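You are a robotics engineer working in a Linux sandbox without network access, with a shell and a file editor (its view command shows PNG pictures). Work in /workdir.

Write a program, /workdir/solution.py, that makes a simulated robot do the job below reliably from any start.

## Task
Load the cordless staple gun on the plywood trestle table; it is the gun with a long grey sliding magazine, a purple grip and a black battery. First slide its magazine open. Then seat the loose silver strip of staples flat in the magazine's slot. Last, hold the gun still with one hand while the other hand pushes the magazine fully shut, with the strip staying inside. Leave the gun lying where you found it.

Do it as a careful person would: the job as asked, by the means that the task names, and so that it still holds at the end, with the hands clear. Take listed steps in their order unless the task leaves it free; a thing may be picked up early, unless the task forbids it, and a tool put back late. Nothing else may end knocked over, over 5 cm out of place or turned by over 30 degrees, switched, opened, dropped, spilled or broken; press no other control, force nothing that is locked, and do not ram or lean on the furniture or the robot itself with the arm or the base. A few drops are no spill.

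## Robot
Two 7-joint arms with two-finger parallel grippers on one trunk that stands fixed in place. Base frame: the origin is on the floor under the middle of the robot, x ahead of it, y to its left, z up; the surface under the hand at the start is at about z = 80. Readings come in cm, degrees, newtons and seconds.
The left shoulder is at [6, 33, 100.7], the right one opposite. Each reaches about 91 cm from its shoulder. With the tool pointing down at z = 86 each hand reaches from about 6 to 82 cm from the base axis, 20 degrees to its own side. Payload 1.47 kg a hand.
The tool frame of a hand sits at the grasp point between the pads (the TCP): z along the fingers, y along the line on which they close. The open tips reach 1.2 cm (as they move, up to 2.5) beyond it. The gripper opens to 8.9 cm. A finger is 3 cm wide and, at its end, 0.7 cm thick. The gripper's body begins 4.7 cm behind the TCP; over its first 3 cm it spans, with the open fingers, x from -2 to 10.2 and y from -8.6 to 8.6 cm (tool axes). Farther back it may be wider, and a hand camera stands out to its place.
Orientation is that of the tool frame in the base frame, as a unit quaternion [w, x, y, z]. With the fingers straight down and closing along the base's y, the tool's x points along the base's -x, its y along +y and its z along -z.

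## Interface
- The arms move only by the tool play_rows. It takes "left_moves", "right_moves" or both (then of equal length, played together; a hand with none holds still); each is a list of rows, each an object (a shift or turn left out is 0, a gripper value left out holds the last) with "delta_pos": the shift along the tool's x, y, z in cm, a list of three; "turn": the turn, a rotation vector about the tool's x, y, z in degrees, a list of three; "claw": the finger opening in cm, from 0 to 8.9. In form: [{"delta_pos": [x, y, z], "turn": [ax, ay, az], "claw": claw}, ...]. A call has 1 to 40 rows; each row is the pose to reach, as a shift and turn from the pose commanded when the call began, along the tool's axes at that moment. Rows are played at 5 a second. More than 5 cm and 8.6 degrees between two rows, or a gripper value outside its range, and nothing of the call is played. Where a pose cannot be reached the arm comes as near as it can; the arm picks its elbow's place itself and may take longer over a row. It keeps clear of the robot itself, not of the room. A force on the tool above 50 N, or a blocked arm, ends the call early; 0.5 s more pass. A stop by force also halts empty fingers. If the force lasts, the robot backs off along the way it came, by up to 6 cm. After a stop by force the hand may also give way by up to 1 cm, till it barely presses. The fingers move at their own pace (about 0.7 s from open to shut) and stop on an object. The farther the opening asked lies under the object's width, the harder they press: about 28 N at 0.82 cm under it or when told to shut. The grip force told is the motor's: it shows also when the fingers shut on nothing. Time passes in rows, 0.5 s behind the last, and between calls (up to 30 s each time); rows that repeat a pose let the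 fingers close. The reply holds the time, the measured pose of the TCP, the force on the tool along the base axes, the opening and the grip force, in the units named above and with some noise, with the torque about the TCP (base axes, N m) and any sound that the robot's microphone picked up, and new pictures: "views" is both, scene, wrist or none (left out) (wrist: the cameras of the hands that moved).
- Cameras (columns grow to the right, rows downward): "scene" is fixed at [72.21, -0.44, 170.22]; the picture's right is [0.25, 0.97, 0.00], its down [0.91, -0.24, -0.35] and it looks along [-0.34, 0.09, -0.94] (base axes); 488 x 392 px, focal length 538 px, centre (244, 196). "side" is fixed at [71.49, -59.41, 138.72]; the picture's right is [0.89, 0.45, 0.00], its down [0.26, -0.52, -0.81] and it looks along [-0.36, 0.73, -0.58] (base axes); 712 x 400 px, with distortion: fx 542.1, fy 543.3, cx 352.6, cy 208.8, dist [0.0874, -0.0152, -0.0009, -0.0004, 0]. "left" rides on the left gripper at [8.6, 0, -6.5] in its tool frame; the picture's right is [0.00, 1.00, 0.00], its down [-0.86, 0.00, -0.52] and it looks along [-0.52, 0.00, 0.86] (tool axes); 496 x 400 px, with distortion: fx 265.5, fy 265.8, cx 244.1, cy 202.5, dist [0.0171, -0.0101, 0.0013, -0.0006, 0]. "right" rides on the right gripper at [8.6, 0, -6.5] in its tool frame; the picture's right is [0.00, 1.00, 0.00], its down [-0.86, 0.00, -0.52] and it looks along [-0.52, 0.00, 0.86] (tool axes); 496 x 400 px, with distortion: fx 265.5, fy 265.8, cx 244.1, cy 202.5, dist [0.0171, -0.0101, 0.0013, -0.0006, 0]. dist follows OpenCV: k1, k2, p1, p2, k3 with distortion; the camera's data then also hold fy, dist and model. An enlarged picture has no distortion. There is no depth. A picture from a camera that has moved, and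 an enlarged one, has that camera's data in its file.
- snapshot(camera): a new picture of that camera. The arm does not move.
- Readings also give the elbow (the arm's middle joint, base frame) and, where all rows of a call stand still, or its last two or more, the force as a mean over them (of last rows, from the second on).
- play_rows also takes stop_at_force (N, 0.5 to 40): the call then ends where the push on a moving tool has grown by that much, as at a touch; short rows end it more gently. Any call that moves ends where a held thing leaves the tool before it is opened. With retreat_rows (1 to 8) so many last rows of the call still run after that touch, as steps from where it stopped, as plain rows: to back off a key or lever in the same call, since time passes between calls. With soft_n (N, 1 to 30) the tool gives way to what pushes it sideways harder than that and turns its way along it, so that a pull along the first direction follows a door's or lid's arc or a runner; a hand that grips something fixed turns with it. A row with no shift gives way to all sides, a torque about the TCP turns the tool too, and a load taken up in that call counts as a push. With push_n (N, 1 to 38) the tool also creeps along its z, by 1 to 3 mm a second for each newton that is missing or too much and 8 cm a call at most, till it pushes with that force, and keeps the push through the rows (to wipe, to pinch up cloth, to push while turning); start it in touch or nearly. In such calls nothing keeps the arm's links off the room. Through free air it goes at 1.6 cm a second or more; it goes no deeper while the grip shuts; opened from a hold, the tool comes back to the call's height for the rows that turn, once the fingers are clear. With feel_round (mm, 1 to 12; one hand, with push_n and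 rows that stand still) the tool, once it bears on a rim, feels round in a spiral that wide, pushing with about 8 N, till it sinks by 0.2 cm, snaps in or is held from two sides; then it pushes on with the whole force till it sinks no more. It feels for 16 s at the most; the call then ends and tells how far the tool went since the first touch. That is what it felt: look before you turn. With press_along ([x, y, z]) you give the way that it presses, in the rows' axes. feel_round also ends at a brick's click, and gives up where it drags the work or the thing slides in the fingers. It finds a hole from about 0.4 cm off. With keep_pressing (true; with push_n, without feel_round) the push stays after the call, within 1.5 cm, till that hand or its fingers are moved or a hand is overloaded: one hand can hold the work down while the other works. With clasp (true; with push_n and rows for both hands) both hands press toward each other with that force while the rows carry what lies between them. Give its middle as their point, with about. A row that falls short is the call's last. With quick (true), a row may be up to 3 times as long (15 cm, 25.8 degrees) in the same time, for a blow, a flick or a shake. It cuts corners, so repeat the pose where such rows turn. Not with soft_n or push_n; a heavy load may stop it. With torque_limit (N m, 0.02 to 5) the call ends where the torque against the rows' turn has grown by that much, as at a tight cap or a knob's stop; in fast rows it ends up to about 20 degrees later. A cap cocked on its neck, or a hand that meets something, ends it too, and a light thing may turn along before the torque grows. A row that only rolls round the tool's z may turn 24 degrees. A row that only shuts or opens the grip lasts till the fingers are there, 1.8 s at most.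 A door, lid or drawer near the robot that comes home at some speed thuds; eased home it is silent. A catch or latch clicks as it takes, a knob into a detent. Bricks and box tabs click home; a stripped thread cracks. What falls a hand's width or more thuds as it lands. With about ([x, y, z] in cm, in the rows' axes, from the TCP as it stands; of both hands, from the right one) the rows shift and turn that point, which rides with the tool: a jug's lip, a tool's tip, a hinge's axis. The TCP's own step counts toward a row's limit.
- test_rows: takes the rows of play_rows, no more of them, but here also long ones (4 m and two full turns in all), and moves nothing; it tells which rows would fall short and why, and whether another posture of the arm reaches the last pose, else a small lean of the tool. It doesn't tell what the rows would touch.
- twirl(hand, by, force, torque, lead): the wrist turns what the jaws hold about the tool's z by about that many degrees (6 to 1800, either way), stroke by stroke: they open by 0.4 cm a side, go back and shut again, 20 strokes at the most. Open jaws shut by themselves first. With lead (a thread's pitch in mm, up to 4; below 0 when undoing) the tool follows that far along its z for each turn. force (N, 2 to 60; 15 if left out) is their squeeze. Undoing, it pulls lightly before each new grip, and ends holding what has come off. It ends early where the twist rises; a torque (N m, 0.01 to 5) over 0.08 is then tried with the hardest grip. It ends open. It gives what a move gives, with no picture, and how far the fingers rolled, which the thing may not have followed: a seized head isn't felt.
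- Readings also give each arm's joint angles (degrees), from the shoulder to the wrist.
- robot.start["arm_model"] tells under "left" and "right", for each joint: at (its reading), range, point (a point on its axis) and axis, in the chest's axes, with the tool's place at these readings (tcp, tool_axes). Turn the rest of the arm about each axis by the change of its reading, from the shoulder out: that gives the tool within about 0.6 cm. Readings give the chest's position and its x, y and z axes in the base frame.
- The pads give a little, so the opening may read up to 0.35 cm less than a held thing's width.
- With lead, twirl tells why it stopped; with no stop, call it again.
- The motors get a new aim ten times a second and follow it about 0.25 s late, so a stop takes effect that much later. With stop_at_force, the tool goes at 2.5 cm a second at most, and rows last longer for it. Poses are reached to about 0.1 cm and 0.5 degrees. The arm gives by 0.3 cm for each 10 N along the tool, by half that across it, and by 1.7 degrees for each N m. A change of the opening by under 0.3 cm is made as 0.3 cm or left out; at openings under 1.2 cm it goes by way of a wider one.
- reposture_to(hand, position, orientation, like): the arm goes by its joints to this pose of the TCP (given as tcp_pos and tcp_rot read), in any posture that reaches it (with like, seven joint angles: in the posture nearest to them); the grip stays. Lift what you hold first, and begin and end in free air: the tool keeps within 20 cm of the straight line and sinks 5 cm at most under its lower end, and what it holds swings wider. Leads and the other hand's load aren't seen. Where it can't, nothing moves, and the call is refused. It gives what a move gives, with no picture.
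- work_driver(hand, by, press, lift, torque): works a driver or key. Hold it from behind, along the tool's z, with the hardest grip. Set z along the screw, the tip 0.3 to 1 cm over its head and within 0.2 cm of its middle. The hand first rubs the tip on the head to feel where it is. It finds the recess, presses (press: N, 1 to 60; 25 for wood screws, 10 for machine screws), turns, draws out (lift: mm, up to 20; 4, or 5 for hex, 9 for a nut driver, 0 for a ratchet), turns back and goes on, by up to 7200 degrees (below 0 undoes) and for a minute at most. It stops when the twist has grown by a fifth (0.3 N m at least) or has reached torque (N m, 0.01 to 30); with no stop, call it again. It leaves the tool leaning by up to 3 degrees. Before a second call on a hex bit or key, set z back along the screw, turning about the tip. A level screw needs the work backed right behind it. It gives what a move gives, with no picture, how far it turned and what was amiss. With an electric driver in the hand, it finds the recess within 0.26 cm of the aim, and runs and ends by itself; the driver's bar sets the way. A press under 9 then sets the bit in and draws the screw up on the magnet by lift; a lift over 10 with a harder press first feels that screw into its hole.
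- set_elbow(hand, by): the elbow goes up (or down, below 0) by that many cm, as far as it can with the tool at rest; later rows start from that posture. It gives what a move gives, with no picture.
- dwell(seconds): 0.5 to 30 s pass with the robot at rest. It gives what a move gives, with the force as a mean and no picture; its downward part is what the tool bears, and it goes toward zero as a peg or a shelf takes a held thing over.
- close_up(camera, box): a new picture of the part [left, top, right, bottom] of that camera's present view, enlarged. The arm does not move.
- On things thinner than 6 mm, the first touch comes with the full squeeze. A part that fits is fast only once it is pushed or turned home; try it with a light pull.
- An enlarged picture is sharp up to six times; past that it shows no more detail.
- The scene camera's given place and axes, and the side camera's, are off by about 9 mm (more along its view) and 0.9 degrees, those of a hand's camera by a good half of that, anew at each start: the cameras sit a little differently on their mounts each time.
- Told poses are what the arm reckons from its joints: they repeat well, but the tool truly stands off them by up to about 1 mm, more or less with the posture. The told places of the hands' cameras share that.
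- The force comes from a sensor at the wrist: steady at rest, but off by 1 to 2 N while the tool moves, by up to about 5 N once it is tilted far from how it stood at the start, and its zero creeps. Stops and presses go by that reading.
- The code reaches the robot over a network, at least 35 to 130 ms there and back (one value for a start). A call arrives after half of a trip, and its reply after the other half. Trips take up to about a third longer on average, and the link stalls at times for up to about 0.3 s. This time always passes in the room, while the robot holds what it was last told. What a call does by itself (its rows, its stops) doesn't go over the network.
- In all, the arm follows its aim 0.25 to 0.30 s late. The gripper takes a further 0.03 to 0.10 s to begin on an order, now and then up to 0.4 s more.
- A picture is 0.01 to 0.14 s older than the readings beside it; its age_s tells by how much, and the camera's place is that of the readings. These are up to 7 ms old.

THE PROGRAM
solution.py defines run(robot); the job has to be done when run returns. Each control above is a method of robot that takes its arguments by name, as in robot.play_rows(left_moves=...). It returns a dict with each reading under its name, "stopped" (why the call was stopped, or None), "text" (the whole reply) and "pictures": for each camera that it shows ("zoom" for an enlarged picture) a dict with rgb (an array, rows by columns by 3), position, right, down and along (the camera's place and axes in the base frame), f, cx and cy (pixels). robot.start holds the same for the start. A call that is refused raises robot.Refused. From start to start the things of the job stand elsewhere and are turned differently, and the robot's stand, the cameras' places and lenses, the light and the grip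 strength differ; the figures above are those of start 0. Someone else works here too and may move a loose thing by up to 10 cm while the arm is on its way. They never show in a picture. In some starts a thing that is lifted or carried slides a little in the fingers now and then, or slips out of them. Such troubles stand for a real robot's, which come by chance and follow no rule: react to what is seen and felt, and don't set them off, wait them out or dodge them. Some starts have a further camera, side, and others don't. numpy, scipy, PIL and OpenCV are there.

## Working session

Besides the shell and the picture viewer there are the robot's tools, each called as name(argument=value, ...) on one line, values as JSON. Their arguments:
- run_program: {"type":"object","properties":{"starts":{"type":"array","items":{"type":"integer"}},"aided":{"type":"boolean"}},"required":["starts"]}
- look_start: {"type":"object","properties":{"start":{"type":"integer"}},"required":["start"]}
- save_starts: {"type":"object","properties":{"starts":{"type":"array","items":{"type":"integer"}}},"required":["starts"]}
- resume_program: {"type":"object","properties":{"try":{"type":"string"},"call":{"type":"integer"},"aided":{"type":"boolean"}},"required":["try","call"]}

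Start 0 reads:
t: 0.0
left_tcp_pos: [41.01, 21.39, 109.03]
left_tcp_rot: [0.0, 0.0, 1.0, 0.0]
left_wrist_force: [0.0, 0.0, 0.0]
left_wrist_torque: [0.0, 0.0, 0.0]
left_finger_gap: 8.88
left_gripper_force: 0.1
left_joint angles: [78.8, -33.1, -44.0, 116.5, -22.3, 88.7, -139.7]
left_elbow: [7.09, 46.29, 127.31]
right_tcp_pos: [38.02, -9.35, 111.43]
right_tcp_rot: [0.0, 0.0, 1.0, 0.0]
right_wrist_force: [0.0, 0.0, 0.0]
right_wrist_torque: [0.0, 0.0, 0.0]
right_finger_gap: 8.88
right_gripper_force: 0.1
right_joint angles: [45.0, -15.0, -7.2, 108.2, -1.9, 86.7, -141.9]
right_elbow: [4.7, -35.29, 130.31]
chest position: [0.02, -0.01, 100.71]
chest axes: [[1.0, 0.0004, 0.0], [-0.0004, 1.0, 0.0], [0.0, 0.0, 1.0]]
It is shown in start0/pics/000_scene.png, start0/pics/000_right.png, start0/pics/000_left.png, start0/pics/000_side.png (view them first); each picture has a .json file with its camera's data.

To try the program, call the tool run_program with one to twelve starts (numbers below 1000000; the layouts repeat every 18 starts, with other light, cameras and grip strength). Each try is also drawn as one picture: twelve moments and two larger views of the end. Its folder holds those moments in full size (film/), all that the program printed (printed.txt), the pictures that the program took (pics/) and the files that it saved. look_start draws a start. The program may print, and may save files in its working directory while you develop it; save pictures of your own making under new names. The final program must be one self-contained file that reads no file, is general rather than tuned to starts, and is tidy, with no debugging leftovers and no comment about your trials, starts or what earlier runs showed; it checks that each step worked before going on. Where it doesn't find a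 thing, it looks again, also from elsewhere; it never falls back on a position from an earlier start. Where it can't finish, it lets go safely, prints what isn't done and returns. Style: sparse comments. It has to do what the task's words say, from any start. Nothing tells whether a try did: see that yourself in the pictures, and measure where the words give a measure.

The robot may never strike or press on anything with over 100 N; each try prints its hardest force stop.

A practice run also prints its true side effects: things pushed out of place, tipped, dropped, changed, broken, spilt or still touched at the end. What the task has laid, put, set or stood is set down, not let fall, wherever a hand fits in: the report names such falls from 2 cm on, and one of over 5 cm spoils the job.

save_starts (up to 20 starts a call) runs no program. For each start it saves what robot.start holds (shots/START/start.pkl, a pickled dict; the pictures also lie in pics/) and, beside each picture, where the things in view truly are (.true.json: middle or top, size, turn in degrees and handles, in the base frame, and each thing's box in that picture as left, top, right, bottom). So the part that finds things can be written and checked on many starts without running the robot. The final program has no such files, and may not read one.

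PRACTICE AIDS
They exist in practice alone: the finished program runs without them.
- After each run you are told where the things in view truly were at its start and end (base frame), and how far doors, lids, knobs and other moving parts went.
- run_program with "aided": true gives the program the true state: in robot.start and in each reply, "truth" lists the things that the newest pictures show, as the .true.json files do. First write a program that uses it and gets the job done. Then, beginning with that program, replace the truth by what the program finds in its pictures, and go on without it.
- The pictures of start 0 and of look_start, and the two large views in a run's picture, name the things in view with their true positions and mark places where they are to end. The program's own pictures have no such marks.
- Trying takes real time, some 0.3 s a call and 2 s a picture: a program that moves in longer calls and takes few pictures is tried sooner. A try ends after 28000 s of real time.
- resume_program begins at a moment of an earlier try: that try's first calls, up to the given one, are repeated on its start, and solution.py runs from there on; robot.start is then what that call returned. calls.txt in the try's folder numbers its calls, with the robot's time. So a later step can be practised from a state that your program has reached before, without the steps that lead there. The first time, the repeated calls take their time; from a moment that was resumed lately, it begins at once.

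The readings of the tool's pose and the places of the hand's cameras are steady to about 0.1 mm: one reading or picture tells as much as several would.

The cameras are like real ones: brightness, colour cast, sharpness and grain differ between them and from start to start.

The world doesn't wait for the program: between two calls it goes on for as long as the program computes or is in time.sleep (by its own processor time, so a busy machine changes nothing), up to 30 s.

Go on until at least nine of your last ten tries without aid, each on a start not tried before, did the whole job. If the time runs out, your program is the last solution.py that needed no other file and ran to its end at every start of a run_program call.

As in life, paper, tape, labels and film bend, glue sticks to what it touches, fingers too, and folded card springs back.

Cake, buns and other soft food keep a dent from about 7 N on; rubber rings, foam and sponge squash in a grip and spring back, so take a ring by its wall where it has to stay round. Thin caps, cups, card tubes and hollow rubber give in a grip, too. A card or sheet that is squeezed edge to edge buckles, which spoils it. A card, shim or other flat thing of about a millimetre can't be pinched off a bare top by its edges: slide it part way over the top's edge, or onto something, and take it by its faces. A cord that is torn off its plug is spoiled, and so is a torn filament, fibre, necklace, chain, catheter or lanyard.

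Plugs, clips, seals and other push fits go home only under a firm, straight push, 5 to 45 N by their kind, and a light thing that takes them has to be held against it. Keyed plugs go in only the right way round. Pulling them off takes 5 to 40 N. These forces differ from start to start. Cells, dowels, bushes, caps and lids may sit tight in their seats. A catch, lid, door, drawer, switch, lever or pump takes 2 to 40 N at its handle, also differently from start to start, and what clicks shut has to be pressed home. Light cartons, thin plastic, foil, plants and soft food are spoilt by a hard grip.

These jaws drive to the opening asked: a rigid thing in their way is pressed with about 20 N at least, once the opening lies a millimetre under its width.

```bash
cd /workdir; ls -laR . | head -50; cat start0/pics/*.json; nproc; free -g; python3 -c "import cv2, scipy, numpy; print(cv2.__version__, scipy.__version__, numpy.__version__)"
```

```text
.:
total 16
drwxr-xr-x  4 agent agent 4096 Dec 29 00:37 .
drwxr-xr-x 22 root  root  4096 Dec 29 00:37 ..
drwxr-xr-x  2 agent agent 4096 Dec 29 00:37 pics
drwxr-xr-x  3 agent agent 4096 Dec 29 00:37 start0

./pics:
total 8
drwxr-xr-x 2 agent agent 4096 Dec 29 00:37 .
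drwxr-xr-x 4 agent agent 4096 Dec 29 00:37 ..

./start0:
total 12
drwxr-xr-x 3 agent agent 4096 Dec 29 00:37 .
drwxr-xr-x 4 agent agent 4096 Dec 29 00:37 ..
drwxr-xr-x 2 agent agent 4096 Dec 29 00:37 pics

./start0/pics:
total 1288
drwxr-xr-x 2 agent agent   4096 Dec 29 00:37 .
drwxr-xr-x 3 agent agent   4096 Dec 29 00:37 ..
-rw-r--r-- 1 agent agent    274 Jan  1  1970 000_left.json
-rw-r--r-- 1 agent agent 256508 Jan  1  1970 000_left.png
-rw-r--r-- 1 agent agent    270 Jan  1  1970 000_right.json
-rw-r--r-- 1 agent agent 311257 Jan  1  1970 000_right.png
-rw-r--r-- 1 agent agent    195 Jan  1  1970 000_scene.json
-rw-r--r-- 1 agent agent 277266 Jan  1  1970 000_scene.png
-rw-r--r-- 1 agent agent    275 Jan  1  1970 000_side.json
-rw-r--r-- 1 agent agent 443501 Jan  1  1970 000_side.png
{"position": [32.39, 21.37, 115.41], "right": [-0.0011, 1.0, -0.0013], "down": [0.8552, 0.0017, 0.5184], "along": [0.5184, -0.0006, -0.8552], "f": 265.5, "cx": 244.1, "cy": 202.5, "fy": 265.8, "dist": [0.0171, -0.0101, 0.0013, -0.0006, 0], "model": "radial", "age_s": 0.036}{"position": [29.4, -9.4, 118.01], "right": [-0.0012, 1.0, -0.0011], "down": [0.8553, 0.0016, 0.518], "along": [0.518, -0.0003, -0.8553], "f": 265.5, "cx": 244.1, "cy": 202.5, "fy": 265.8, "dist": [0.0171, -0.0101, 0.0013, -0.0006, 0], "model": "radial", "age_s": 0.033}{"position": [72.21, -0.44, 170.22], "right": [0.2544, 0.9671, 0.0], "down": [0.9063, -0.2384, -0.3488], "along": [-0.3374, 0.0887, -0.9372], "f": 538.5, "cx": 244.0, "cy": 196.0, "age_s": 0.101}{"position": [71.49, -59.41, 138.72], "right": [0.8947, 0.4466, 0.0], "down": [0.2589, -0.5186, -0.8149], "along": [-0.364, 0.7291, -0.5796], "f": 542.1, "cx": 352.6, "cy": 208.8, "fy": 543.3, "dist": [0.0874, -0.0152, -0.0009, -0.0004, 0], "model": "radial", "age_s":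 0.053}2
               total        used        free      shared  buff/cache   available
Mem:               3           0           3           0           0           3
Swap:              0           0           0
4.12.0 1.16.1 2.3.5
```

View /workdir/start0/pics/000_scene.png

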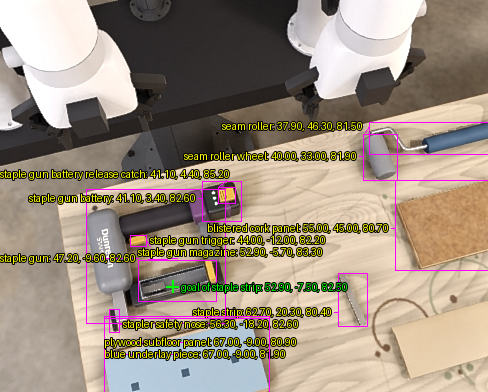

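View /workdir/start0/pics/000_right.png

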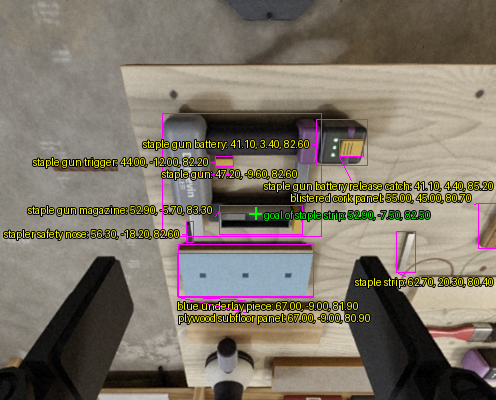

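View /workdir/start0/pics/000_left.png

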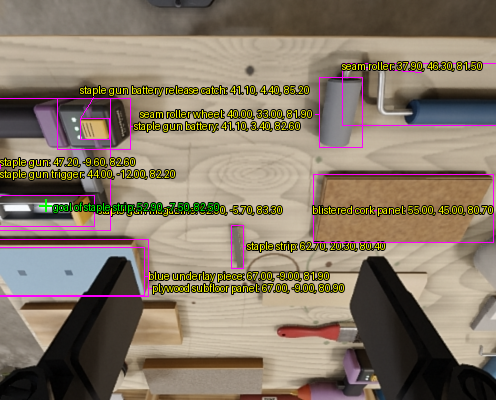

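View /workdir/start0/pics/000_side.png

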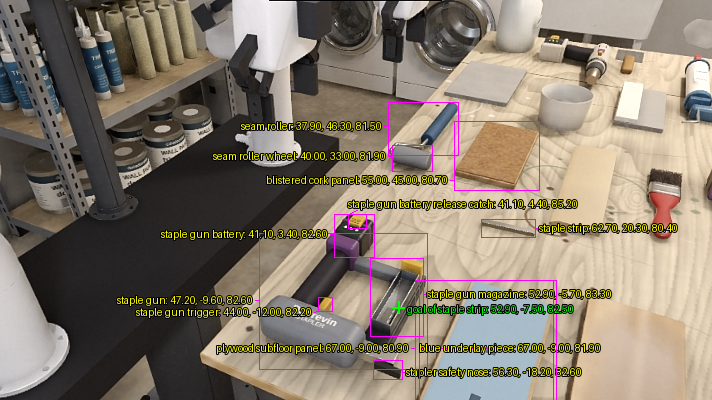

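save_starts(starts=[0,1,2,3,4,5,6,7,8,9,10,11,12,13,14,15,16,17])

```text
shots/0: start.pkl, pics/000_scene.true.json, pics/000_right.true.json, pics/000_left.true.json, pics/000_side.true.json
shots/1: start.pkl, pics/000_scene.true.json, pics/000_right.true.json, pics/000_left.true.json, pics/000_side.true.json
shots/2: start.pkl, pics/000_scene.true.json, pics/000_right.true.json, pics/000_left.true.json, pics/000_side.true.json
shots/3: start.pkl, pics/000_scene.true.json, pics/000_right.true.json, pics/000_left.true.json, pics/000_side.true.json
shots/4: start.pkl, pics/000_scene.true.json, pics/000_right.true.json, pics/000_left.true.json, pics/000_side.true.json
shots/5: start.pkl, pics/000_scene.true.json, pics/000_right.true.json, pics/000_left.true.json, pics/000_side.true.json
shots/6: start.pkl, pics/000_scene.true.json, pics/000_right.true.json, pics/000_left.true.json, pics/000_side.true.json
shots/7: start.pkl, pics/000_scene.true.json, pics/000_right.true.json, pics/000_left.true.json, pics/000_side.true.json
shots/8: start.pkl, pics/000_scene.true.json, pics/000_right.true.json, pics/000_left.true.json, pics/000_side.true.json
shots/9: start.pkl, pics/000_scene.true.json, pics/000_right.true.json, pics/000_left.true.json, pics/000_side.true.json
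shots/10: start.pkl, pics/000_scene.true.json, pics/000_right.true.json, pics/000_left.true.json, pics/000_side.true.json
shots/11: start.pkl, pics/000_scene.true.json, pics/000_right.true.json, pics/000_left.true.json, pics/000_side.true.json
shots/12: start.pkl, pics/000_scene.true.json, pics/000_right.true.json, pics/000_left.true.json, pics/000_side.true.json
shots/13: start.pkl, pics/000_scene.true.json, pics/000_right.true.json, pics/000_left.true.json, pics/000_side.true.json
shots/14: start.pkl, pics/000_scene.true.json, pics/000_right.true.json, pics/000_left.true.json, pics/000_side.true.json
shots/15: start.pkl, pics/000_scene.true.json, pics/000_right.true.json, pics/000_left.true.json, pics/000_side.true.json
shots/16: start.pkl, pics/000_scene.true.json, pics/000_right.true.json, pics/000_left.true.json, pics/000_side.true.json
shots/17: start.pkl, pics/000_scene.true.json, pics/000_right.true.json, pics/000_left.true.json, pics/000_side.true.json
```

```bash
cd /workdir; ls shots/0 shots/0/pics; cat shots/0/pics/000_scene.true.json; python3 -c "
import pickle
d=pickle.load(open('shots/0/start.pkl','rb'))
for k,v in d.items():
    if k=='pictures':
        for c,p in v.items(): print(c,{a:(b.shape if a=='rgb' else b) for a,b in p.items()})
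    else: print(k,repr(v))
"
```

```text
shots/0:
pics
start.pkl

shots/0/pics:
000_left.json
000_left.png
000_left.true.json
000_right.json
000_right.png
000_right.true.json
000_scene.json
000_scene.png
000_scene.true.json
000_side.json
000_side.png
000_side.true.json
{"time_s": 0.0, "things": [{"name": "staple gun magazine", "centre": [52.9, -5.7, 83.3], "handles": [[52.9, -1.3, 84.8]], "moves": "slides", "axis": [0.0, 1.0, 0.0], "now": 0.0, "shut_open": [0.0, 11.0], "box": [138, 260, 216, 301]}, {"name": "staple strip", "centre": [62.7, 20.3, 80.4], "size": [9.0, 1.1, 0.8], "yaw": 5.0, "tilt": 0, "foot_top_z": [80.0, 80.8], "box": [338, 273, 367, 326]}, {"name": "staple gun magazine", "top": [52.9, -7.5, 82.5], "size": [10.4, 2.4], "yaw": 90.0}, {"name": "staple gun", "centre": [47.2, -9.6, 82.6], "size": [19.3, 5.2, 20.3], "yaw": -180.0, "tilt": 90, "foot_top_z": [80.0, 85.2], "box": [86, 189, 225, 323]}, {"name": "staple gun battery release catch", "centre": [41.1, 4.4, 85.2], "handles": [[41.1, 3.7, 85.6]], "moves": "turns", "axis": [1.0, 0.0, 0.0], "pivot": [41.1, 5.7, 85.1], "now": -0.0, "shut_open": [0.0, 10.0], "box": [218, 187, 235, 203]}, {"name": "seam roller wheel", "centre": [40.0, 33.0, 81.9], "moves": "turns", "axis": [-1.0, 0.0, 0.0], "pivot": [40.0, 33.0, 81.9], "now": 0.0, "shut_open": [0.0, 360.0], "box": [363, 134, 397, 180]}, {"name": "staple gun trigger", "centre": [44.0, -12.0, 82.2], "handles": [[44.6, -12.0, 82.2]], "moves": "slides", "axis": [-1.0, 0.0, 0.0], "now": -0.0, "shut_open": [0.0, 0.7], "box": [130, 235, 146, 246]}, {"name": "staple gun battery", "centre": [41.1, 3.4, 82.6], "size": [5.0, 5.0, 5.8], "yaw": -180.0, "tilt": 90, "foot_top_z": [80.1, 85.1], "box": [202, 181, 241, 221]}, {"name": "stapler safety nose", "centre": [56.3, -18.2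, 82.6], "moves": "slides", "axis": [-1.0, 0.0, 0.0], "now": -0.0, "shut_open": [0.0, 0.8], "box": [109, 309, 119, 332]}, {"name": "blistered cork panel", "centre": [55.0, 45.0, 80.7], "size": [24.0, 12.0, 1.5], "yaw": 90.0, "tilt": 0, "foot_top_z": [80.0, 81.5], "box": [395, 180, 488, 270]}, {"name": "seam roller", "centre": [37.9, 46.3, 81.5], "size": [27.5, 7.2, 3.0], "yaw": 90.0, "tilt": 0, "foot_top_z": [80.0, 83.0], "box": [369, 122, 488, 154]}, {"name": "blue underlay piece", "centre": [67.0, -9.0, 81.9], "size": [24.0, 11.0, 0.2], "yaw": 90.0, "tilt": 0, "foot_top_z": [81.8, 81.9], "box": [104, 318, 269, 392]}, {"name": "plywood subfloor panel", "centre": [67.0, -9.0, 80.9], "size": [24.0, 12.0, 1.8], "yaw": 90.0, "tilt": 0, "foot_top_z": [80.0, 81.8], "box": [104, 316, 269, 392]}]}stopped None
text 't: 0.0\nleft_tcp_pos: [41.01, 21.39, 109.03]\nleft_tcp_rot: [0.0, 0.0, 1.0, 0.0]\nleft_wrist_force: [0.0, 0.0, 0.0]\nleft_wrist_torque: [0.0, 0.0, 0.0]\nleft_finger_gap: 8.88\nleft_gripper_force: 0.1\nleft_joint angles: [78.8, -33.1, -44.0, 116.5, -22.3, 88.7, -139.7]\nleft_elbow: [7.09, 46.29, 127.31]\nright_tcp_pos: [38.02, -9.35, 111.43]\nright_tcp_rot: [0.0, 0.0, 1.0, 0.0]\nright_wrist_force: [0.0, 0.0, 0.0]\nright_wrist_torque: [0.0, 0.0, 0.0]\nright_finger_gap: 8.88\nright_gripper_force: 0.1\nright_joint angles: [45.0, -15.0, -7.2, 108.2, -1.9, 86.7, -141.9]\nright_elbow: [4.7, -35.29, 130.31]\nchest position: [0.02, -0.01, 100.71]\nchest axes: [[1.0, 0.0004, 0.0], [-0.0004, 1.0, 0.0], [0.0, 0.0, 1.0]]'
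t 0.0
left_tcp_pos [41.01, 21.39, 109.03]
left_tcp_rot [0.0, 0.0, 1.0, 0.0]
left_wrist_force [0.0, 0.0, 0.0]
left_wrist_torque [0.0, 0.0, 0.0]
left_finger_gap 8.88
left_gripper_force 0.1
left_joint angles [78.8, -33.1, -44.0, 116.5, -22.3, 88.7, -139.7]
left_elbow [7.09, 46.29, 127.31]
right_tcp_pos [38.02, -9.35, 111.43]
right_tcp_rot [0.0, 0.0, 1.0, 0.0]
right_wrist_force [0.0, 0.0, 0.0]
right_wrist_torque [0.0, 0.0, 0.0]
right_finger_gap 8.88
right_gripper_force 0.1
right_joint angles [45.0, -15.0, -7.2, 108.2, -1.9, 86.7, -141.9]
right_elbow [4.7, -35.29, 130.31]
chest position [0.02, -0.01, 100.71]
chest axes [[1.0, 0.0004, 0.0], [-0.0004, 1.0, 0.0], [0.0, 0.0, 1.0]]
scene {'position': array([ 72.21,  -0.44, 170.22]), 'right': array([0.2544, 0.9671, 0.    ]), 'down': array([ 0.9063, -0.2384, -0.3488]), 'along': array([-0.3374,  0.0887, -0.9372]), 'f': 538.5, 'cx': 244.0, 'cy': 196.0, 'age_s': 0.101, 'rgb': (392, 488, 3)}
right {'position': array([ 29.4 ,  -9.4 , 118.01]), 'right': array([-0.0012,  1.    , -0.0011]), 'down': array([0.8553, 0.0016, 0.518 ]), 'along': array([ 5.180e-01, -3.000e-04, -8.553e-01]), 'f': 265.5, 'cx': 244.1, 'cy': 202.5, 'fy': 265.8, 'dist': array([ 0.0171, -0.0101,  0.0013, -0.0006,  0.    ]), 'model': 'radial', 'age_s': 0.033, 'rgb': (400, 496, 3)}
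left {'position': array([ 32.39,  21.37, 115.41]), 'right': array([-0.0011,  1.    , -0.0013]), 'down': array([0.8552, 0.0017, 0.5184]), 'along': array([ 5.184e-01, -6.000e-04, -8.552e-01]), 'f': 265.5, 'cx': 244.1, 'cy': 202.5, 'fy': 265.8, 'dist': array([ 0.0171, -0.0101,  0.0013, -0.0006,  0.    ]), 'model': 'radial', 'age_s': 0.036, 'rgb': (400, 496, 3)}
side {'position': array([ 71.49, -59.41, 138.72]), 'right': array([0.8947, 0.4466, 0.    ]), 'down': array([ 0.2589, -0.5186, -0.8149]), 'along': array([-0.364 ,  0.7291, -0.5796]), 'f': 542.1, 'cx': 352.6, 'cy': 208.8, 'fy': 543.3, 'dist': array([ 0.0874, -0.0152, -0.0009, -0.0004,  0.    ]), 'model': 'radial', 'age_s': 0.053, 'rgb': (400, 712, 3)}
arm_model {'left': {'at': [78.8, -33.12, -44.04, 116.51, -22.33, 88.69, -139.66], 'range': [[-175.0, 175.0], [-116.0, 118.0], [-175.0, 175.0], [-3.0, 181.0], [-175.0, 175.0], [-95.0, 178.0], [-175.0, 175.0]], 'point': [[6.0, 33.0, 0.0], [6.0, 33.0, 0.0], [2.89, 48.71, 24.54], [7.08, 46.31, 26.6], [35.22, 26.3, 33.0], [35.22, 26.3, 33.0], [41.02, 21.37, 23.31]], 'axis': [[0.0, 0.0, -1.0], [0.981, 0.1942, 0.0], [0.1061, -0.536, -0.8375], [0.5922, 0.7107, -0.3798], [-0.7622, 0.647, 0.0223], [0.6471, 0.7624, 0.0001], [-0.0005, 0.0003, 1.0]], 'slides': [False, False, False, False, False, False, False], 'tcp': [41.02, 21.37, 8.33], 'tool_axes': [[-1.0, -0.0002, -0.0005], [-0.0002, 1.0, -0.0003], [0.0005, -0.0003, -1.0]]}, 'right': {'at': [45.02, -15.01, -7.21, 108.23, -1.88, 86.67, -141.85], 'range': [[-175.0, 175.0], [-116.0, 118.0], [-175.0, 175.0], [-3.0, 181.0], [-175.0, 175.0], [-95.0, 178.0], [-175.0, 175.0]], 'point': [[6.0, -33.0, 0.0], [6.0, -33.0, 0.0], [0.63, -38.37, 28.3], [4.66, -35.28, 29.65], [32.05, -14.07, 35.39], [32.05, -14.07, 35.39], [38.03, -9.37, 25.69]],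 'axis': [[0.0, 0.0, 1.0], [-0.7073, 0.7069, 0.0], [-0.1831, -0.1832, 0.9659], [-0.6161, 0.787, 0.0325], [0.7849, 0.6168, -0.0581], [-0.6179, 0.7863, -0.0002], [0.0, -0.0002, -1.0]], 'slides': [False, False, False, False, False, False, False], 'tcp': [38.03, -9.38, 10.71], 'tool_axes': [[-1.0, -0.0003, 0.0], [-0.0003, 1.0, -0.0002], [0.0, -0.0002, -1.0]]}}
```

```bash
cd /workdir; cat > tools.py <<'E'
import json,glob,pickle,numpy as np
def truth(s):
    T={}
    for f in glob.glob(f'shots/{s}/pics/*.true.json'):
        for t in json.load(open(f))['things']:
            k=t['name']+('#top' if 'top' in t else '')
            T.setdefault(k,t)
    return T
def start(s): return pickle.load(open(f'shots/{s}/start.pkl','rb'))
E
python3 -c "
from tools import *
for s in range(18):
    T=truth(s); d=start(s)
    m=T['staple gun magazine'];g=T['staple gun'];st=T.get('staple strip');sl=T.get('staple gun magazine#top')
    print(s,'gun',g['centre'],g['yaw'],g['size'],'mag',m['centre'],m['axis'],m['handles'],m['now'],m['shut_open'],'slot',sl and (sl['top'],sl['size']))
    print('    strip',st and (st['centre'],st['size'],st['yaw'],st['tilt']), d['left_tcp_pos'],d['right_tcp_pos'],d['chest position'],list(d['pictures']))
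    print('    ',[k for k in T if not k.startswith('stap')])
"
python3 -c "
from PIL import Image
import glob
W=Image.new('RGB',(488*4,392*3))
for part in range(2):
  W=Image.new('RGB',(488*3,392*3))
  for i in range(9):
    W.paste(Image.open(f'shots/{part*9+i}/pics/000_scene.png'),(488*(i%3),392*(i//3)))
  W.save(f'pics/scene_{part}.png')
"
```

```text
0 gun [47.2, -9.6, 82.6] -180.0 [19.3, 5.2, 20.3] mag [52.9, -5.7, 83.3] [0.0, 1.0, 0.0] [[52.9, -1.3, 84.8]] 0.0 [0.0, 11.0] slot ([52.9, -7.5, 82.5], [10.4, 2.4])
    strip ([62.7, 20.3, 80.4], [9.0, 1.1, 0.8], 5.0, 0) [41.01, 21.39, 109.03] [38.02, -9.35, 111.43] [0.02, -0.01, 100.71] ['scene', 'right', 'left', 'side']
     ['seam roller wheel', 'blistered cork panel', 'seam roller', 'blue underlay piece', 'plywood subfloor panel']
1 gun [42.2, -19.6, 82.6] -180.0 [19.3, 5.2, 20.3] mag [47.9, -15.7, 83.3] [0.0, 1.0, 0.0] [[47.9, -11.3, 84.8]] 0.0 [0.0, 11.0] slot ([47.9, -17.5, 82.5], [10.4, 2.4])
    strip ([54.2, 10.5, 80.4], [9.0, 1.1, 0.8], -69.0, 0) [37.9, 9.97, 109.93] [40.39, -28.02, 109.98] [0.0, 0.01, 100.7] ['scene', 'right', 'left', 'side']
     ['seam roller wheel', 'blue underlay piece', 'plywood subfloor panel', 'blistered cork panel', 'seam roller']
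2 gun [47.2, -14.6, 82.6] -180.0 [19.3, 5.2, 20.3] mag [52.9, -10.7, 83.3] [0.0, 1.0, 0.0] [[52.9, -6.3, 84.8]] 0.0 [0.0, 11.0] slot ([52.9, -12.5, 82.5], [10.4, 2.4])
    strip ([56.9, 12.7, 80.4], [9.0, 1.1, 0.8], 45.0, 0) [37.05, 12.68, 110.5] [43.14, -16.82, 105.97] [-0.02, -0.01, 100.7] ['scene', 'right', 'left', 'side']
     ['seam roller wheel', 'blue underlay piece', 'plywood subfloor panel', 'seam roller', 'blistered cork panel']
3 gun [47.2, -9.6, 82.6] -180.0 [19.3, 5.2, 20.3] mag [52.9, -5.7, 83.3] [0.0, 1.0, 0.0] [[52.9, -1.3, 84.8]] 0.0 [0.0, 11.0] slot ([52.9, -7.5, 82.5], [10.4, 2.4])
    strip ([33.7, 8.1, 80.4], [9.0, 1.1, 0.8], 105.0, 0) [41.69, 20.12, 102.93] [37.62, -10.88, 112.79] [-0.0, -0.01, 100.68] ['scene', 'right', 'left', 'side']
     ['seam roller wheel', 'blistered cork panel', 'seam roller', 'blue underlay piece', 'bare baseboard piece', 'plywood subfloor panel']
4 gun [42.2, -9.6, 82.6] -180.0 [19.3, 5.2, 20.3] mag [47.9, -5.7, 83.3] [0.0, 1.0, 0.0] [[47.9, -1.3, 84.8]] 0.0 [0.0, 11.0] slot ([47.9, -7.5, 82.5], [10.4, 2.4])
    strip ([52.5, 18.8, 80.4], [9.0, 1.1, 0.8], -78.0, 0) [36.37, 14.43, 111.24] [38.17, -8.81, 111.96] [0.0, -0.01, 100.71] ['scene', 'right', 'left', 'side']
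     ['seam roller wheel', 'blue underlay piece', 'plywood subfloor panel']
5 gun [52.1, -14.7, 82.6] 180.0 [19.3, 5.2, 20.3] mag [57.9, -10.7, 83.3] [0.0, 1.0, 0.0] [[57.9, -6.3, 84.8]] 0.0 [0.0, 11.0] slot ([57.9, -12.5, 82.5], [10.4, 2.4])
    strip ([51.8, 12.2, 80.4], [9.0, 1.1, 0.8], 79.0, 0) [42.76, 17.67, 102.76] [34.71, -18.08, 112.16] [-0.0, -0.0, 100.69] ['scene', 'right', 'left', 'side']
     ['seam roller wheel', 'seam roller', 'blistered cork panel']
6 gun [42.1, -19.7, 82.6] 180.0 [19.3, 5.2, 20.3] mag [47.9, -15.7, 83.3] [0.0, 1.0, 0.0] [[47.9, -11.3, 84.8]] 0.0 [0.0, 11.0] slot ([47.9, -17.5, 82.5], [10.4, 2.4])
    strip ([29.8, 15.6, 80.4], [9.0, 1.1, 0.8], -77.0, 0) [38.06, 8.99, 113.73] [35.16, -17.28, 110.35] [0.01, 0.01, 100.69] ['scene', 'right', 'left', 'side']
     ['seam roller wheel', 'blue underlay piece', 'plywood subfloor panel', 'blistered cork panel', 'seam roller']
7 gun [47.1, -19.7, 82.6] 180.0 [19.3, 5.2, 20.3] mag [52.9, -15.7, 83.3] [0.0, 1.0, 0.0] [[52.9, -11.3, 84.8]] 0.0 [0.0, 11.0] slot ([52.9, -17.5, 82.5], [10.4, 2.4])
    strip ([37.1, 15.7, 80.4], [9.0, 1.1, 0.8], 165.0, 0) [38.24, 8.33, 110.84] [35.51, -16.48, 113.68] [0.0, 0.01, 100.72] ['scene', 'right', 'left', 'side']
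     ['seam roller wheel', 'seam roller', 'blistered cork panel', 'blue underlay piece']
8 gun [42.2, -19.6, 82.6] -180.0 [19.3, 5.2, 20.3] mag [47.9, -15.7, 83.3] [0.0, 1.0, 0.0] [[47.9, -11.3, 84.8]] 0.0 [0.0, 11.0] slot ([47.9, -17.5, 82.5], [10.4, 2.4])
    strip ([41.7, 9.0, 80.4], [9.0, 1.1, 0.8], 46.0, 0) [44.93, 11.08, 105.02] [38.42, -25.74, 112.32] [-0.0, 0.02, 100.7] ['scene', 'right', 'left', 'side']
     ['seam roller wheel', 'blistered cork panel', 'bare baseboard piece', 'seam roller', 'blue underlay piece', 'plywood subfloor panel']
9 gun [52.1, -9.7, 82.6] 180.0 [19.3, 5.2, 20.3] mag [57.9, -5.7, 83.3] [0.0, 1.0, 0.0] [[57.9, -1.3, 84.8]] 0.0 [0.0, 11.0] slot ([57.9, -7.5, 82.5], [10.4, 2.4])
    strip ([61.3, 15.1, 80.4], [9.0, 1.1, 0.8], 125.0, 0) [33.79, 19.9, 111.63] [36.6, -13.91, 111.41] [-0.01, 0.02, 100.72] ['scene', 'right', 'left', 'side']
     ['seam roller wheel', 'seam roller']
10 gun [47.2, -19.6, 82.6] -180.0 [19.3, 5.2, 20.3] mag [52.9, -15.7, 83.3] [0.0, 1.0, 0.0] [[52.9, -11.3, 84.8]] 0.0 [0.0, 11.0] slot ([52.9, -17.5, 82.5], [10.4, 2.4])
    strip ([57.4, 13.8, 80.4], [9.0, 1.1, 0.8], -32.0, 0) [42.84, 17.41, 105.89] [52.17, -32.65, 102.75] [-0.01, -0.01, 100.71] ['scene', 'right', 'left', 'side']
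     ['seam roller wheel', 'blue underlay piece', 'plywood subfloor panel', 'blistered cork panel', 'seam roller', 'damp pine board', 'bare baseboard piece']
11 gun [52.2, -9.6, 82.6] -180.0 [19.3, 5.2, 20.3] mag [57.9, -5.7, 83.3] [0.0, 1.0, 0.0] [[57.9, -1.3, 84.8]] 0.0 [0.0, 11.0] slot ([57.9, -7.5, 82.5], [10.4, 2.4])
    strip ([64.4, 23.6, 80.4], [9.0, 1.1, 0.8], -95.0, 0) [39.43, 24.25, 109.56] [42.29, -19.0, 104.88] [-0.0, 0.03, 100.71] ['scene', 'right', 'left', 'side']
     ['seam roller wheel', 'seam roller', 'blue underlay piece', 'plywood subfloor panel', 'blistered cork panel']
12 gun [42.2, -14.6, 82.6] -180.0 [19.3, 5.2, 20.3] mag [47.9, -10.7, 83.3] [0.0, 1.0, 0.0] [[47.9, -6.3, 84.8]] 0.0 [0.0, 11.0] slot ([47.9, -12.5, 82.5], [10.4, 2.4])
    strip ([43.4, 9.6, 80.4], [9.0, 1.1, 0.8], 164.0, 0) [44.4, 13.04, 104.4] [40.86, -21.85, 103.61] [-0.0, -0.0, 100.69] ['scene', 'right', 'left', 'side']
     ['seam roller wheel', 'blue underlay piece', 'plywood subfloor panel', 'blistered cork panel', 'bare baseboard piece', 'seam roller', 'damp pine board']
13 gun [52.1, -9.7, 82.6] 180.0 [19.3, 5.2, 20.3] mag [57.9, -5.7, 83.3] [0.0, 1.0, 0.0] [[57.9, -1.3, 84.8]] 0.0 [0.0, 11.0] slot ([57.9, -7.5, 82.5], [10.4, 2.4])
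    strip ([61.3, 12.8, 80.4], [9.0, 1.1, 0.8], -178.0, 0) [43.1, 16.88, 102.82] [44.51, -12.63, 105.33] [-0.01, -0.0, 100.69] ['scene', 'right', 'left', 'side']
     ['seam roller wheel', 'blue underlay piece', 'plywood subfloor panel', 'seam roller', 'blistered cork panel']
14 gun [47.2, -9.6, 82.6] -180.0 [19.3, 5.2, 20.3] mag [52.9, -5.7, 83.3] [0.0, 1.0, 0.0] [[52.9, -1.3, 84.8]] 0.0 [0.0, 11.0] slot ([52.9, -7.5, 82.5], [10.4, 2.4])
    strip ([54.1, 26.0, 80.4], [9.0, 1.1, 0.8], -15.0, 0) [41.5, 20.45, 103.36] [37.85, -10.13, 109.54] [0.01, 0.0, 100.71] ['scene', 'right', 'left', 'side']
     ['seam roller wheel', 'blistered cork panel', 'seam roller', 'blue underlay piece', 'plywood subfloor panel', 'bare baseboard piece']
15 gun [52.1, -14.7, 82.6] 180.0 [19.3, 5.2, 20.3] mag [57.9, -10.7, 83.3] [0.0, 1.0, 0.0] [[57.9, -6.3, 84.8]] 0.0 [0.0, 11.0] slot ([57.9, -12.5, 82.5], [10.4, 2.4])
    strip ([43.2, 5.8, 80.4], [9.0, 1.1, 0.8], -36.0, 0) [37.15, 12.41, 112.73] [34.82, -17.95, 112.01] [-0.0, 0.0, 100.7] ['scene', 'right', 'left', 'side']
     ['seam roller wheel']
16 gun [47.2, -14.6, 82.6] -180.0 [19.3, 5.2, 20.3] mag [52.9, -10.7, 83.3] [0.0, 1.0, 0.0] [[52.9, -6.3, 84.8]] 0.0 [0.0, 11.0] slot ([52.9, -12.5, 82.5], [10.4, 2.4])
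    strip ([47.9, 14.1, 80.4], [9.0, 1.1, 0.8], -166.0, 0) [36.51, 14.17, 108.61] [41.53, -20.38, 103.6] [0.01, -0.01, 100.7] ['scene', 'right', 'left', 'side']
     ['seam roller wheel', 'blue underlay piece', 'plywood subfloor panel', 'seam roller', 'blistered cork panel']
17 gun [47.1, -9.7, 82.6] 180.0 [19.3, 5.2, 20.3] mag [52.9, -5.7, 83.3] [0.0, 1.0, 0.0] [[52.9, -1.3, 84.8]] 0.0 [0.0, 11.0] slot ([52.9, -7.5, 82.5], [10.4, 2.4])
    strip ([52.2, 23.1, 80.4], [9.0, 1.1, 0.8], 31.0, 0) [39.27, 24.47, 111.64] [35.87, -15.77, 110.14] [-0.0, -0.0, 100.69] ['scene', 'right', 'left', 'side']
     ['seam roller wheel', 'seam roller', 'blistered cork panel', 'blue underlay piece', 'plywood subfloor panel']
```

View /workdir/pics/scene_0.png

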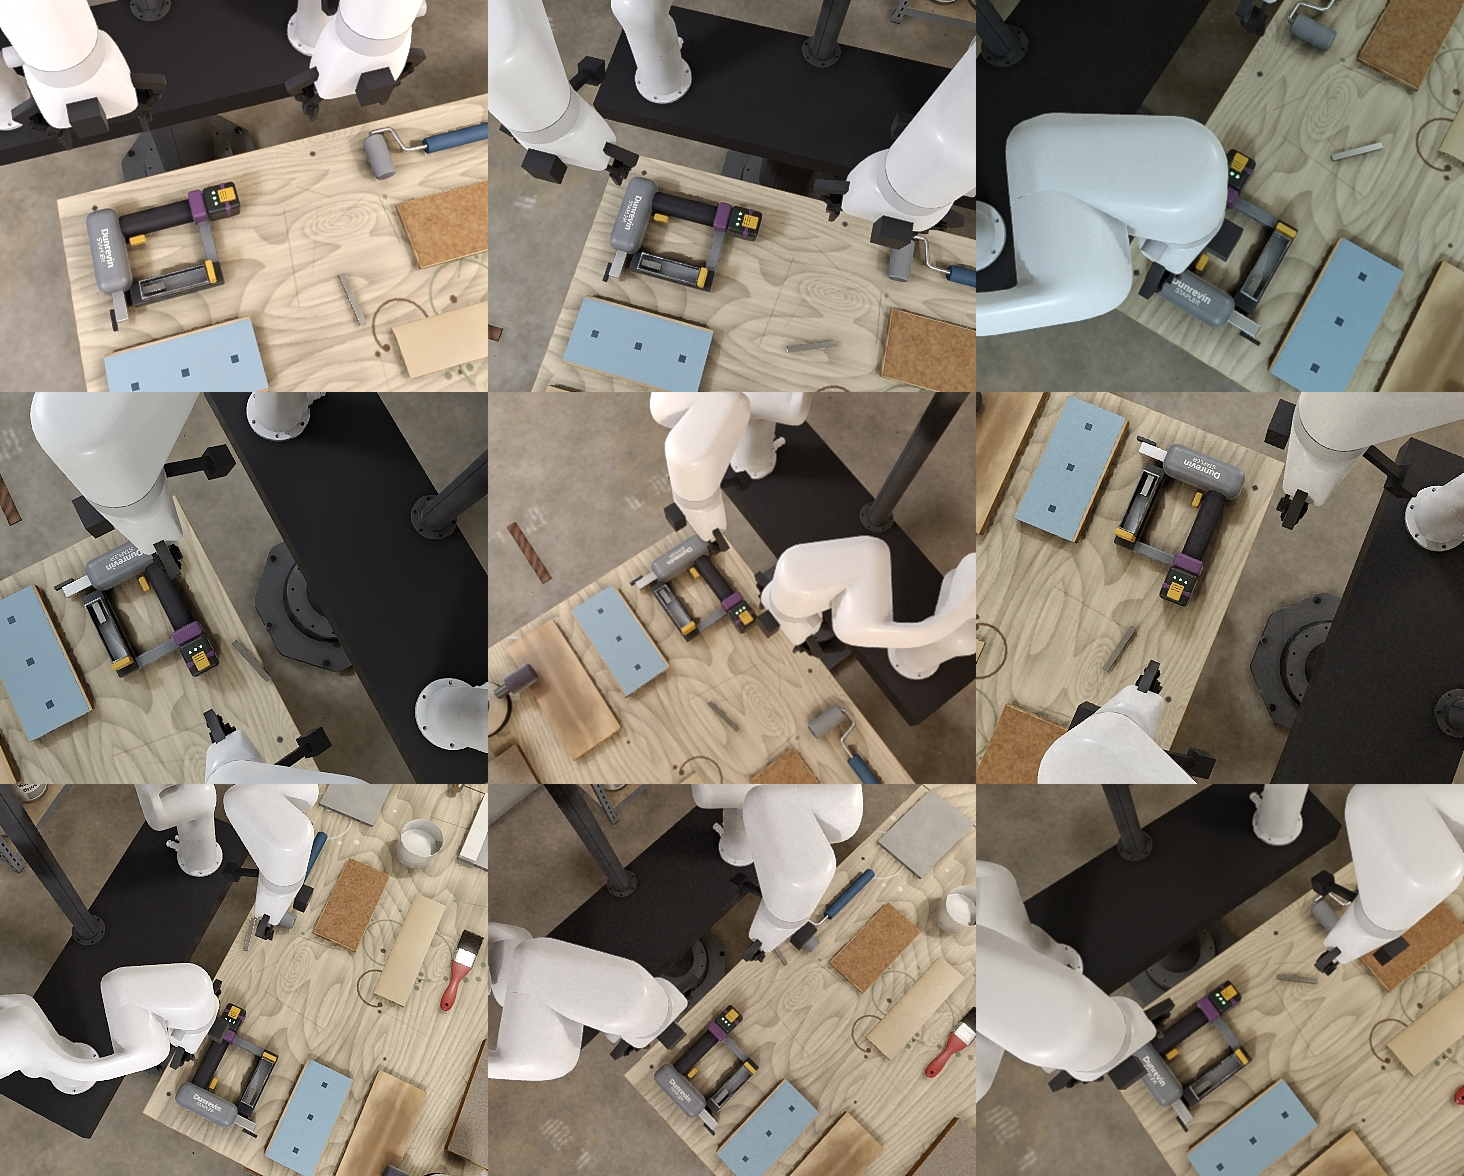

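View /workdir/pics/scene_1.png

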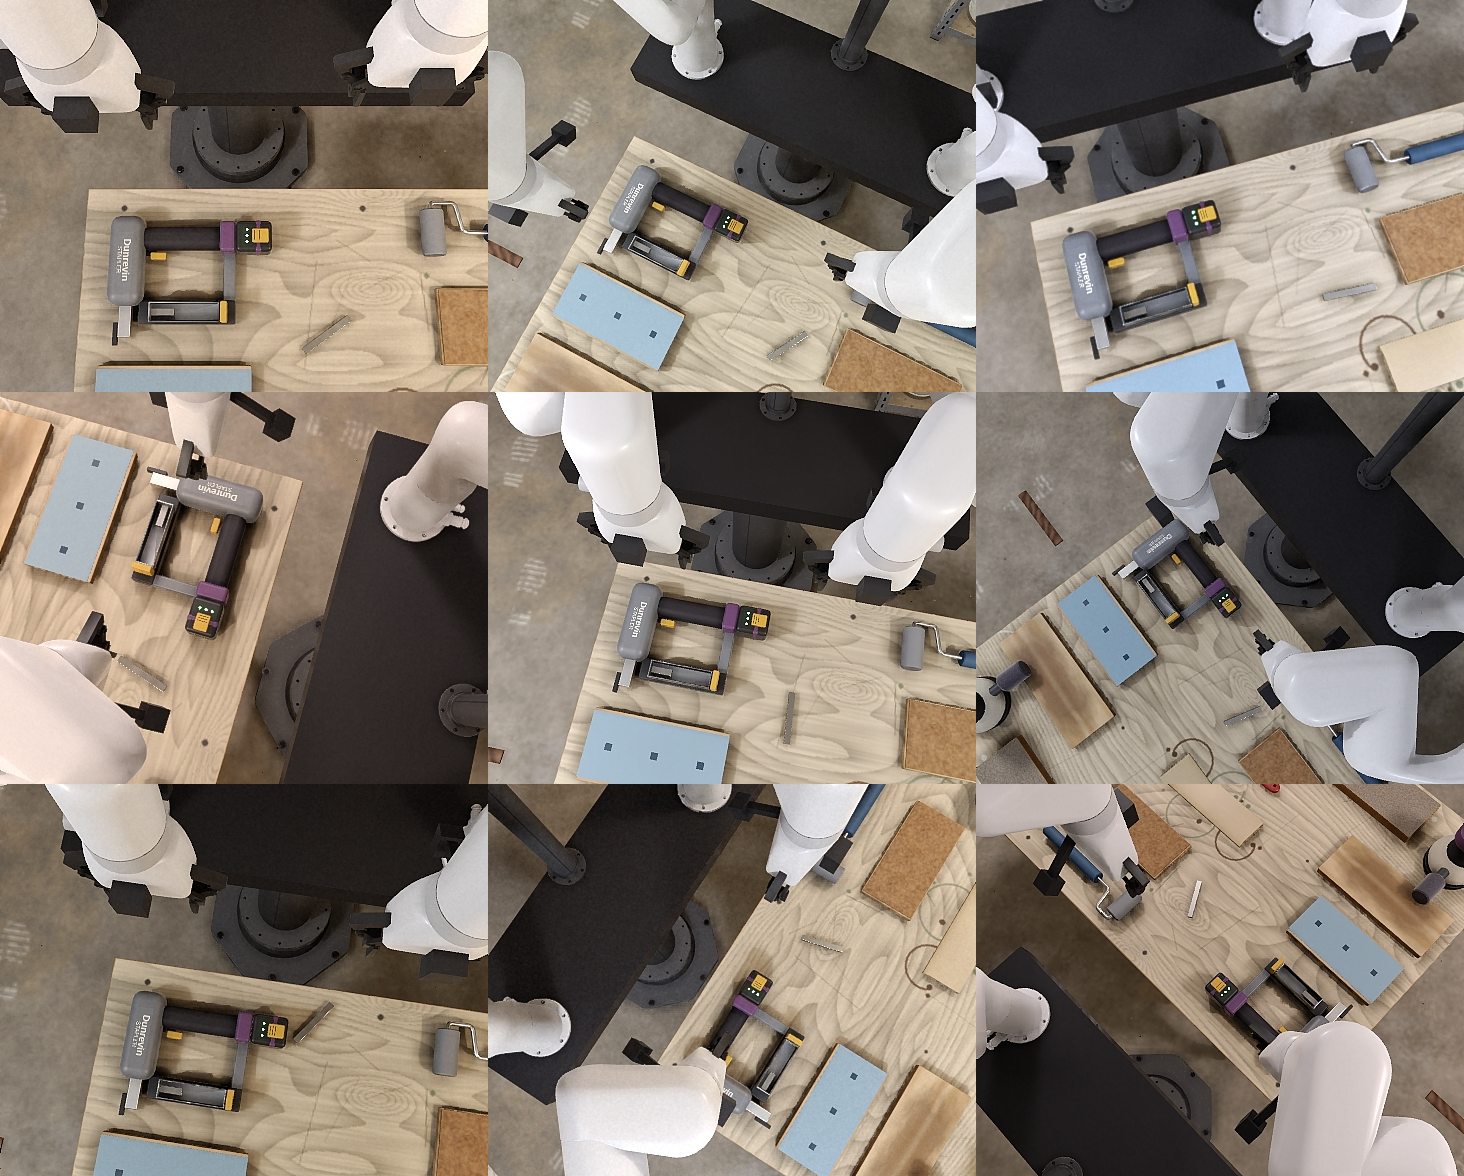

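```bash
cd /workdir; cat > base.py <<'E'
import numpy as np, cv2, pickle
from scipy.spatial.transform import Rotation as Rot

def qR(q): return Rot.from_quat([q[1],q[2],q[3],q[0]]).as_matrix()
DOWN=np.array([[-1.,0,0],[0,1,0],[0,0,-1]])
def Rz(a): return Rot.from_euler('z',a,degrees=True).as_matrix()
def Ry(a): return Rot.from_euler('y',a,degrees=True).as_matrix()
def Rx(a): return Rot.from_euler('x',a,degrees=True).as_matrix()

class Arms:
    def __init__(s,robot):
        s.r=robot; s.last=robot.start; s.cmd={}
        for h in('left','right'): s.sync(h)
    def pose(s,h): return np.array(s.last[h+'_tcp_pos']),qR(s.last[h+'_tcp_rot'])
    def sync(s,h): s.cmd[h]=s.pose(h)
    def force(s,h): return np.array(s.last[h+'_wrist_force'])
    def move(s,h,p=None,R=None,claw=None,step=4.0,hold=0,**kw):
        p0,R0=s.cmd[h]
        p=p0 if p is None else np.array(p,float); R=R0 if R is None else R
        d=R0.T@(p-p0); rv=Rot.from_matrix(R0.T@R).as_rotvec(degrees=True)
        n=int(max(1,np.ceil(np.linalg.norm(d)/step),np.ceil(np.linalg.norm(rv)/8)))
        rows=[]
        for i in list(range(1,n+1))+[n]*hold:
            row={'delta_pos':(d*i/n).tolist(),'turn':(rv*i/n).tolist()}
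            if claw is not None: row['claw']=float(claw)
            rows.append(row)
        s.last=s.r.play_rows(**{h+'_moves':rows},**kw)
        s.cmd[h]=(p,R)
        if s.last['stopped']: s.sync(h)
        l=s.last
        print(h,'t',l['t'],'to',np.round(p,2),'at',l[h+'_tcp_pos'],'F',l[h+'_wrist_force'],'gap',l[h+'_finger_gap'],l[h+'_gripper_force'],'stop',l['stopped'], [x for x in l['text'].split('\n') if not x.startswith(('left_','right_','chest','t:'))])
        return l
    def snap(s,cam,name=None,box=None):
        l=s.r.snapshot(camera=cam) if box is None else s.r.close_up(camera=cam,box=box)
        p=l['pictures'][cam if box is None else 'zoom']
        if name: 
            pickle.dump(p,open(name+'.pkl','wb')); cv2.imwrite(name+'.png',p['rgb'][...,::-1])
        return p
E
cat > e1.py <<'E'
def run(robot):
    A=Arms(robot)
    A.move('left',[40,30,110])
    A.move('right',[50,-7,98],DOWN@Ry(31))
    A.snap('right','a')
    A.snap('right','a_z',box=[148,120,348,280])
    A.move('right',[48,-7,92],DOWN)
    A.snap('right','b')
    A.move('right',[53,-4,92],Rz(-90)@DOWN)
    A.snap('right','c')
    A.move('right',[53,-10,92],Rz(90)@DOWN)
    A.snap('right','d')
    A.move('right',[40,-30,110],DOWN)
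    A.move('left',[62,20,87],DOWN)
    A.snap('left','e')
    A.move('left',[62,20,87],Rz(-60)@DOWN)
    A.snap('left','f')
    A.snap('side','g',box=[330,240,460,360])
    A.snap('scene','h',box=[120,240,230,320])
    print(A.last['text'])
E
cat base.py e1.py > solution.py
```

```text
(no output)
```

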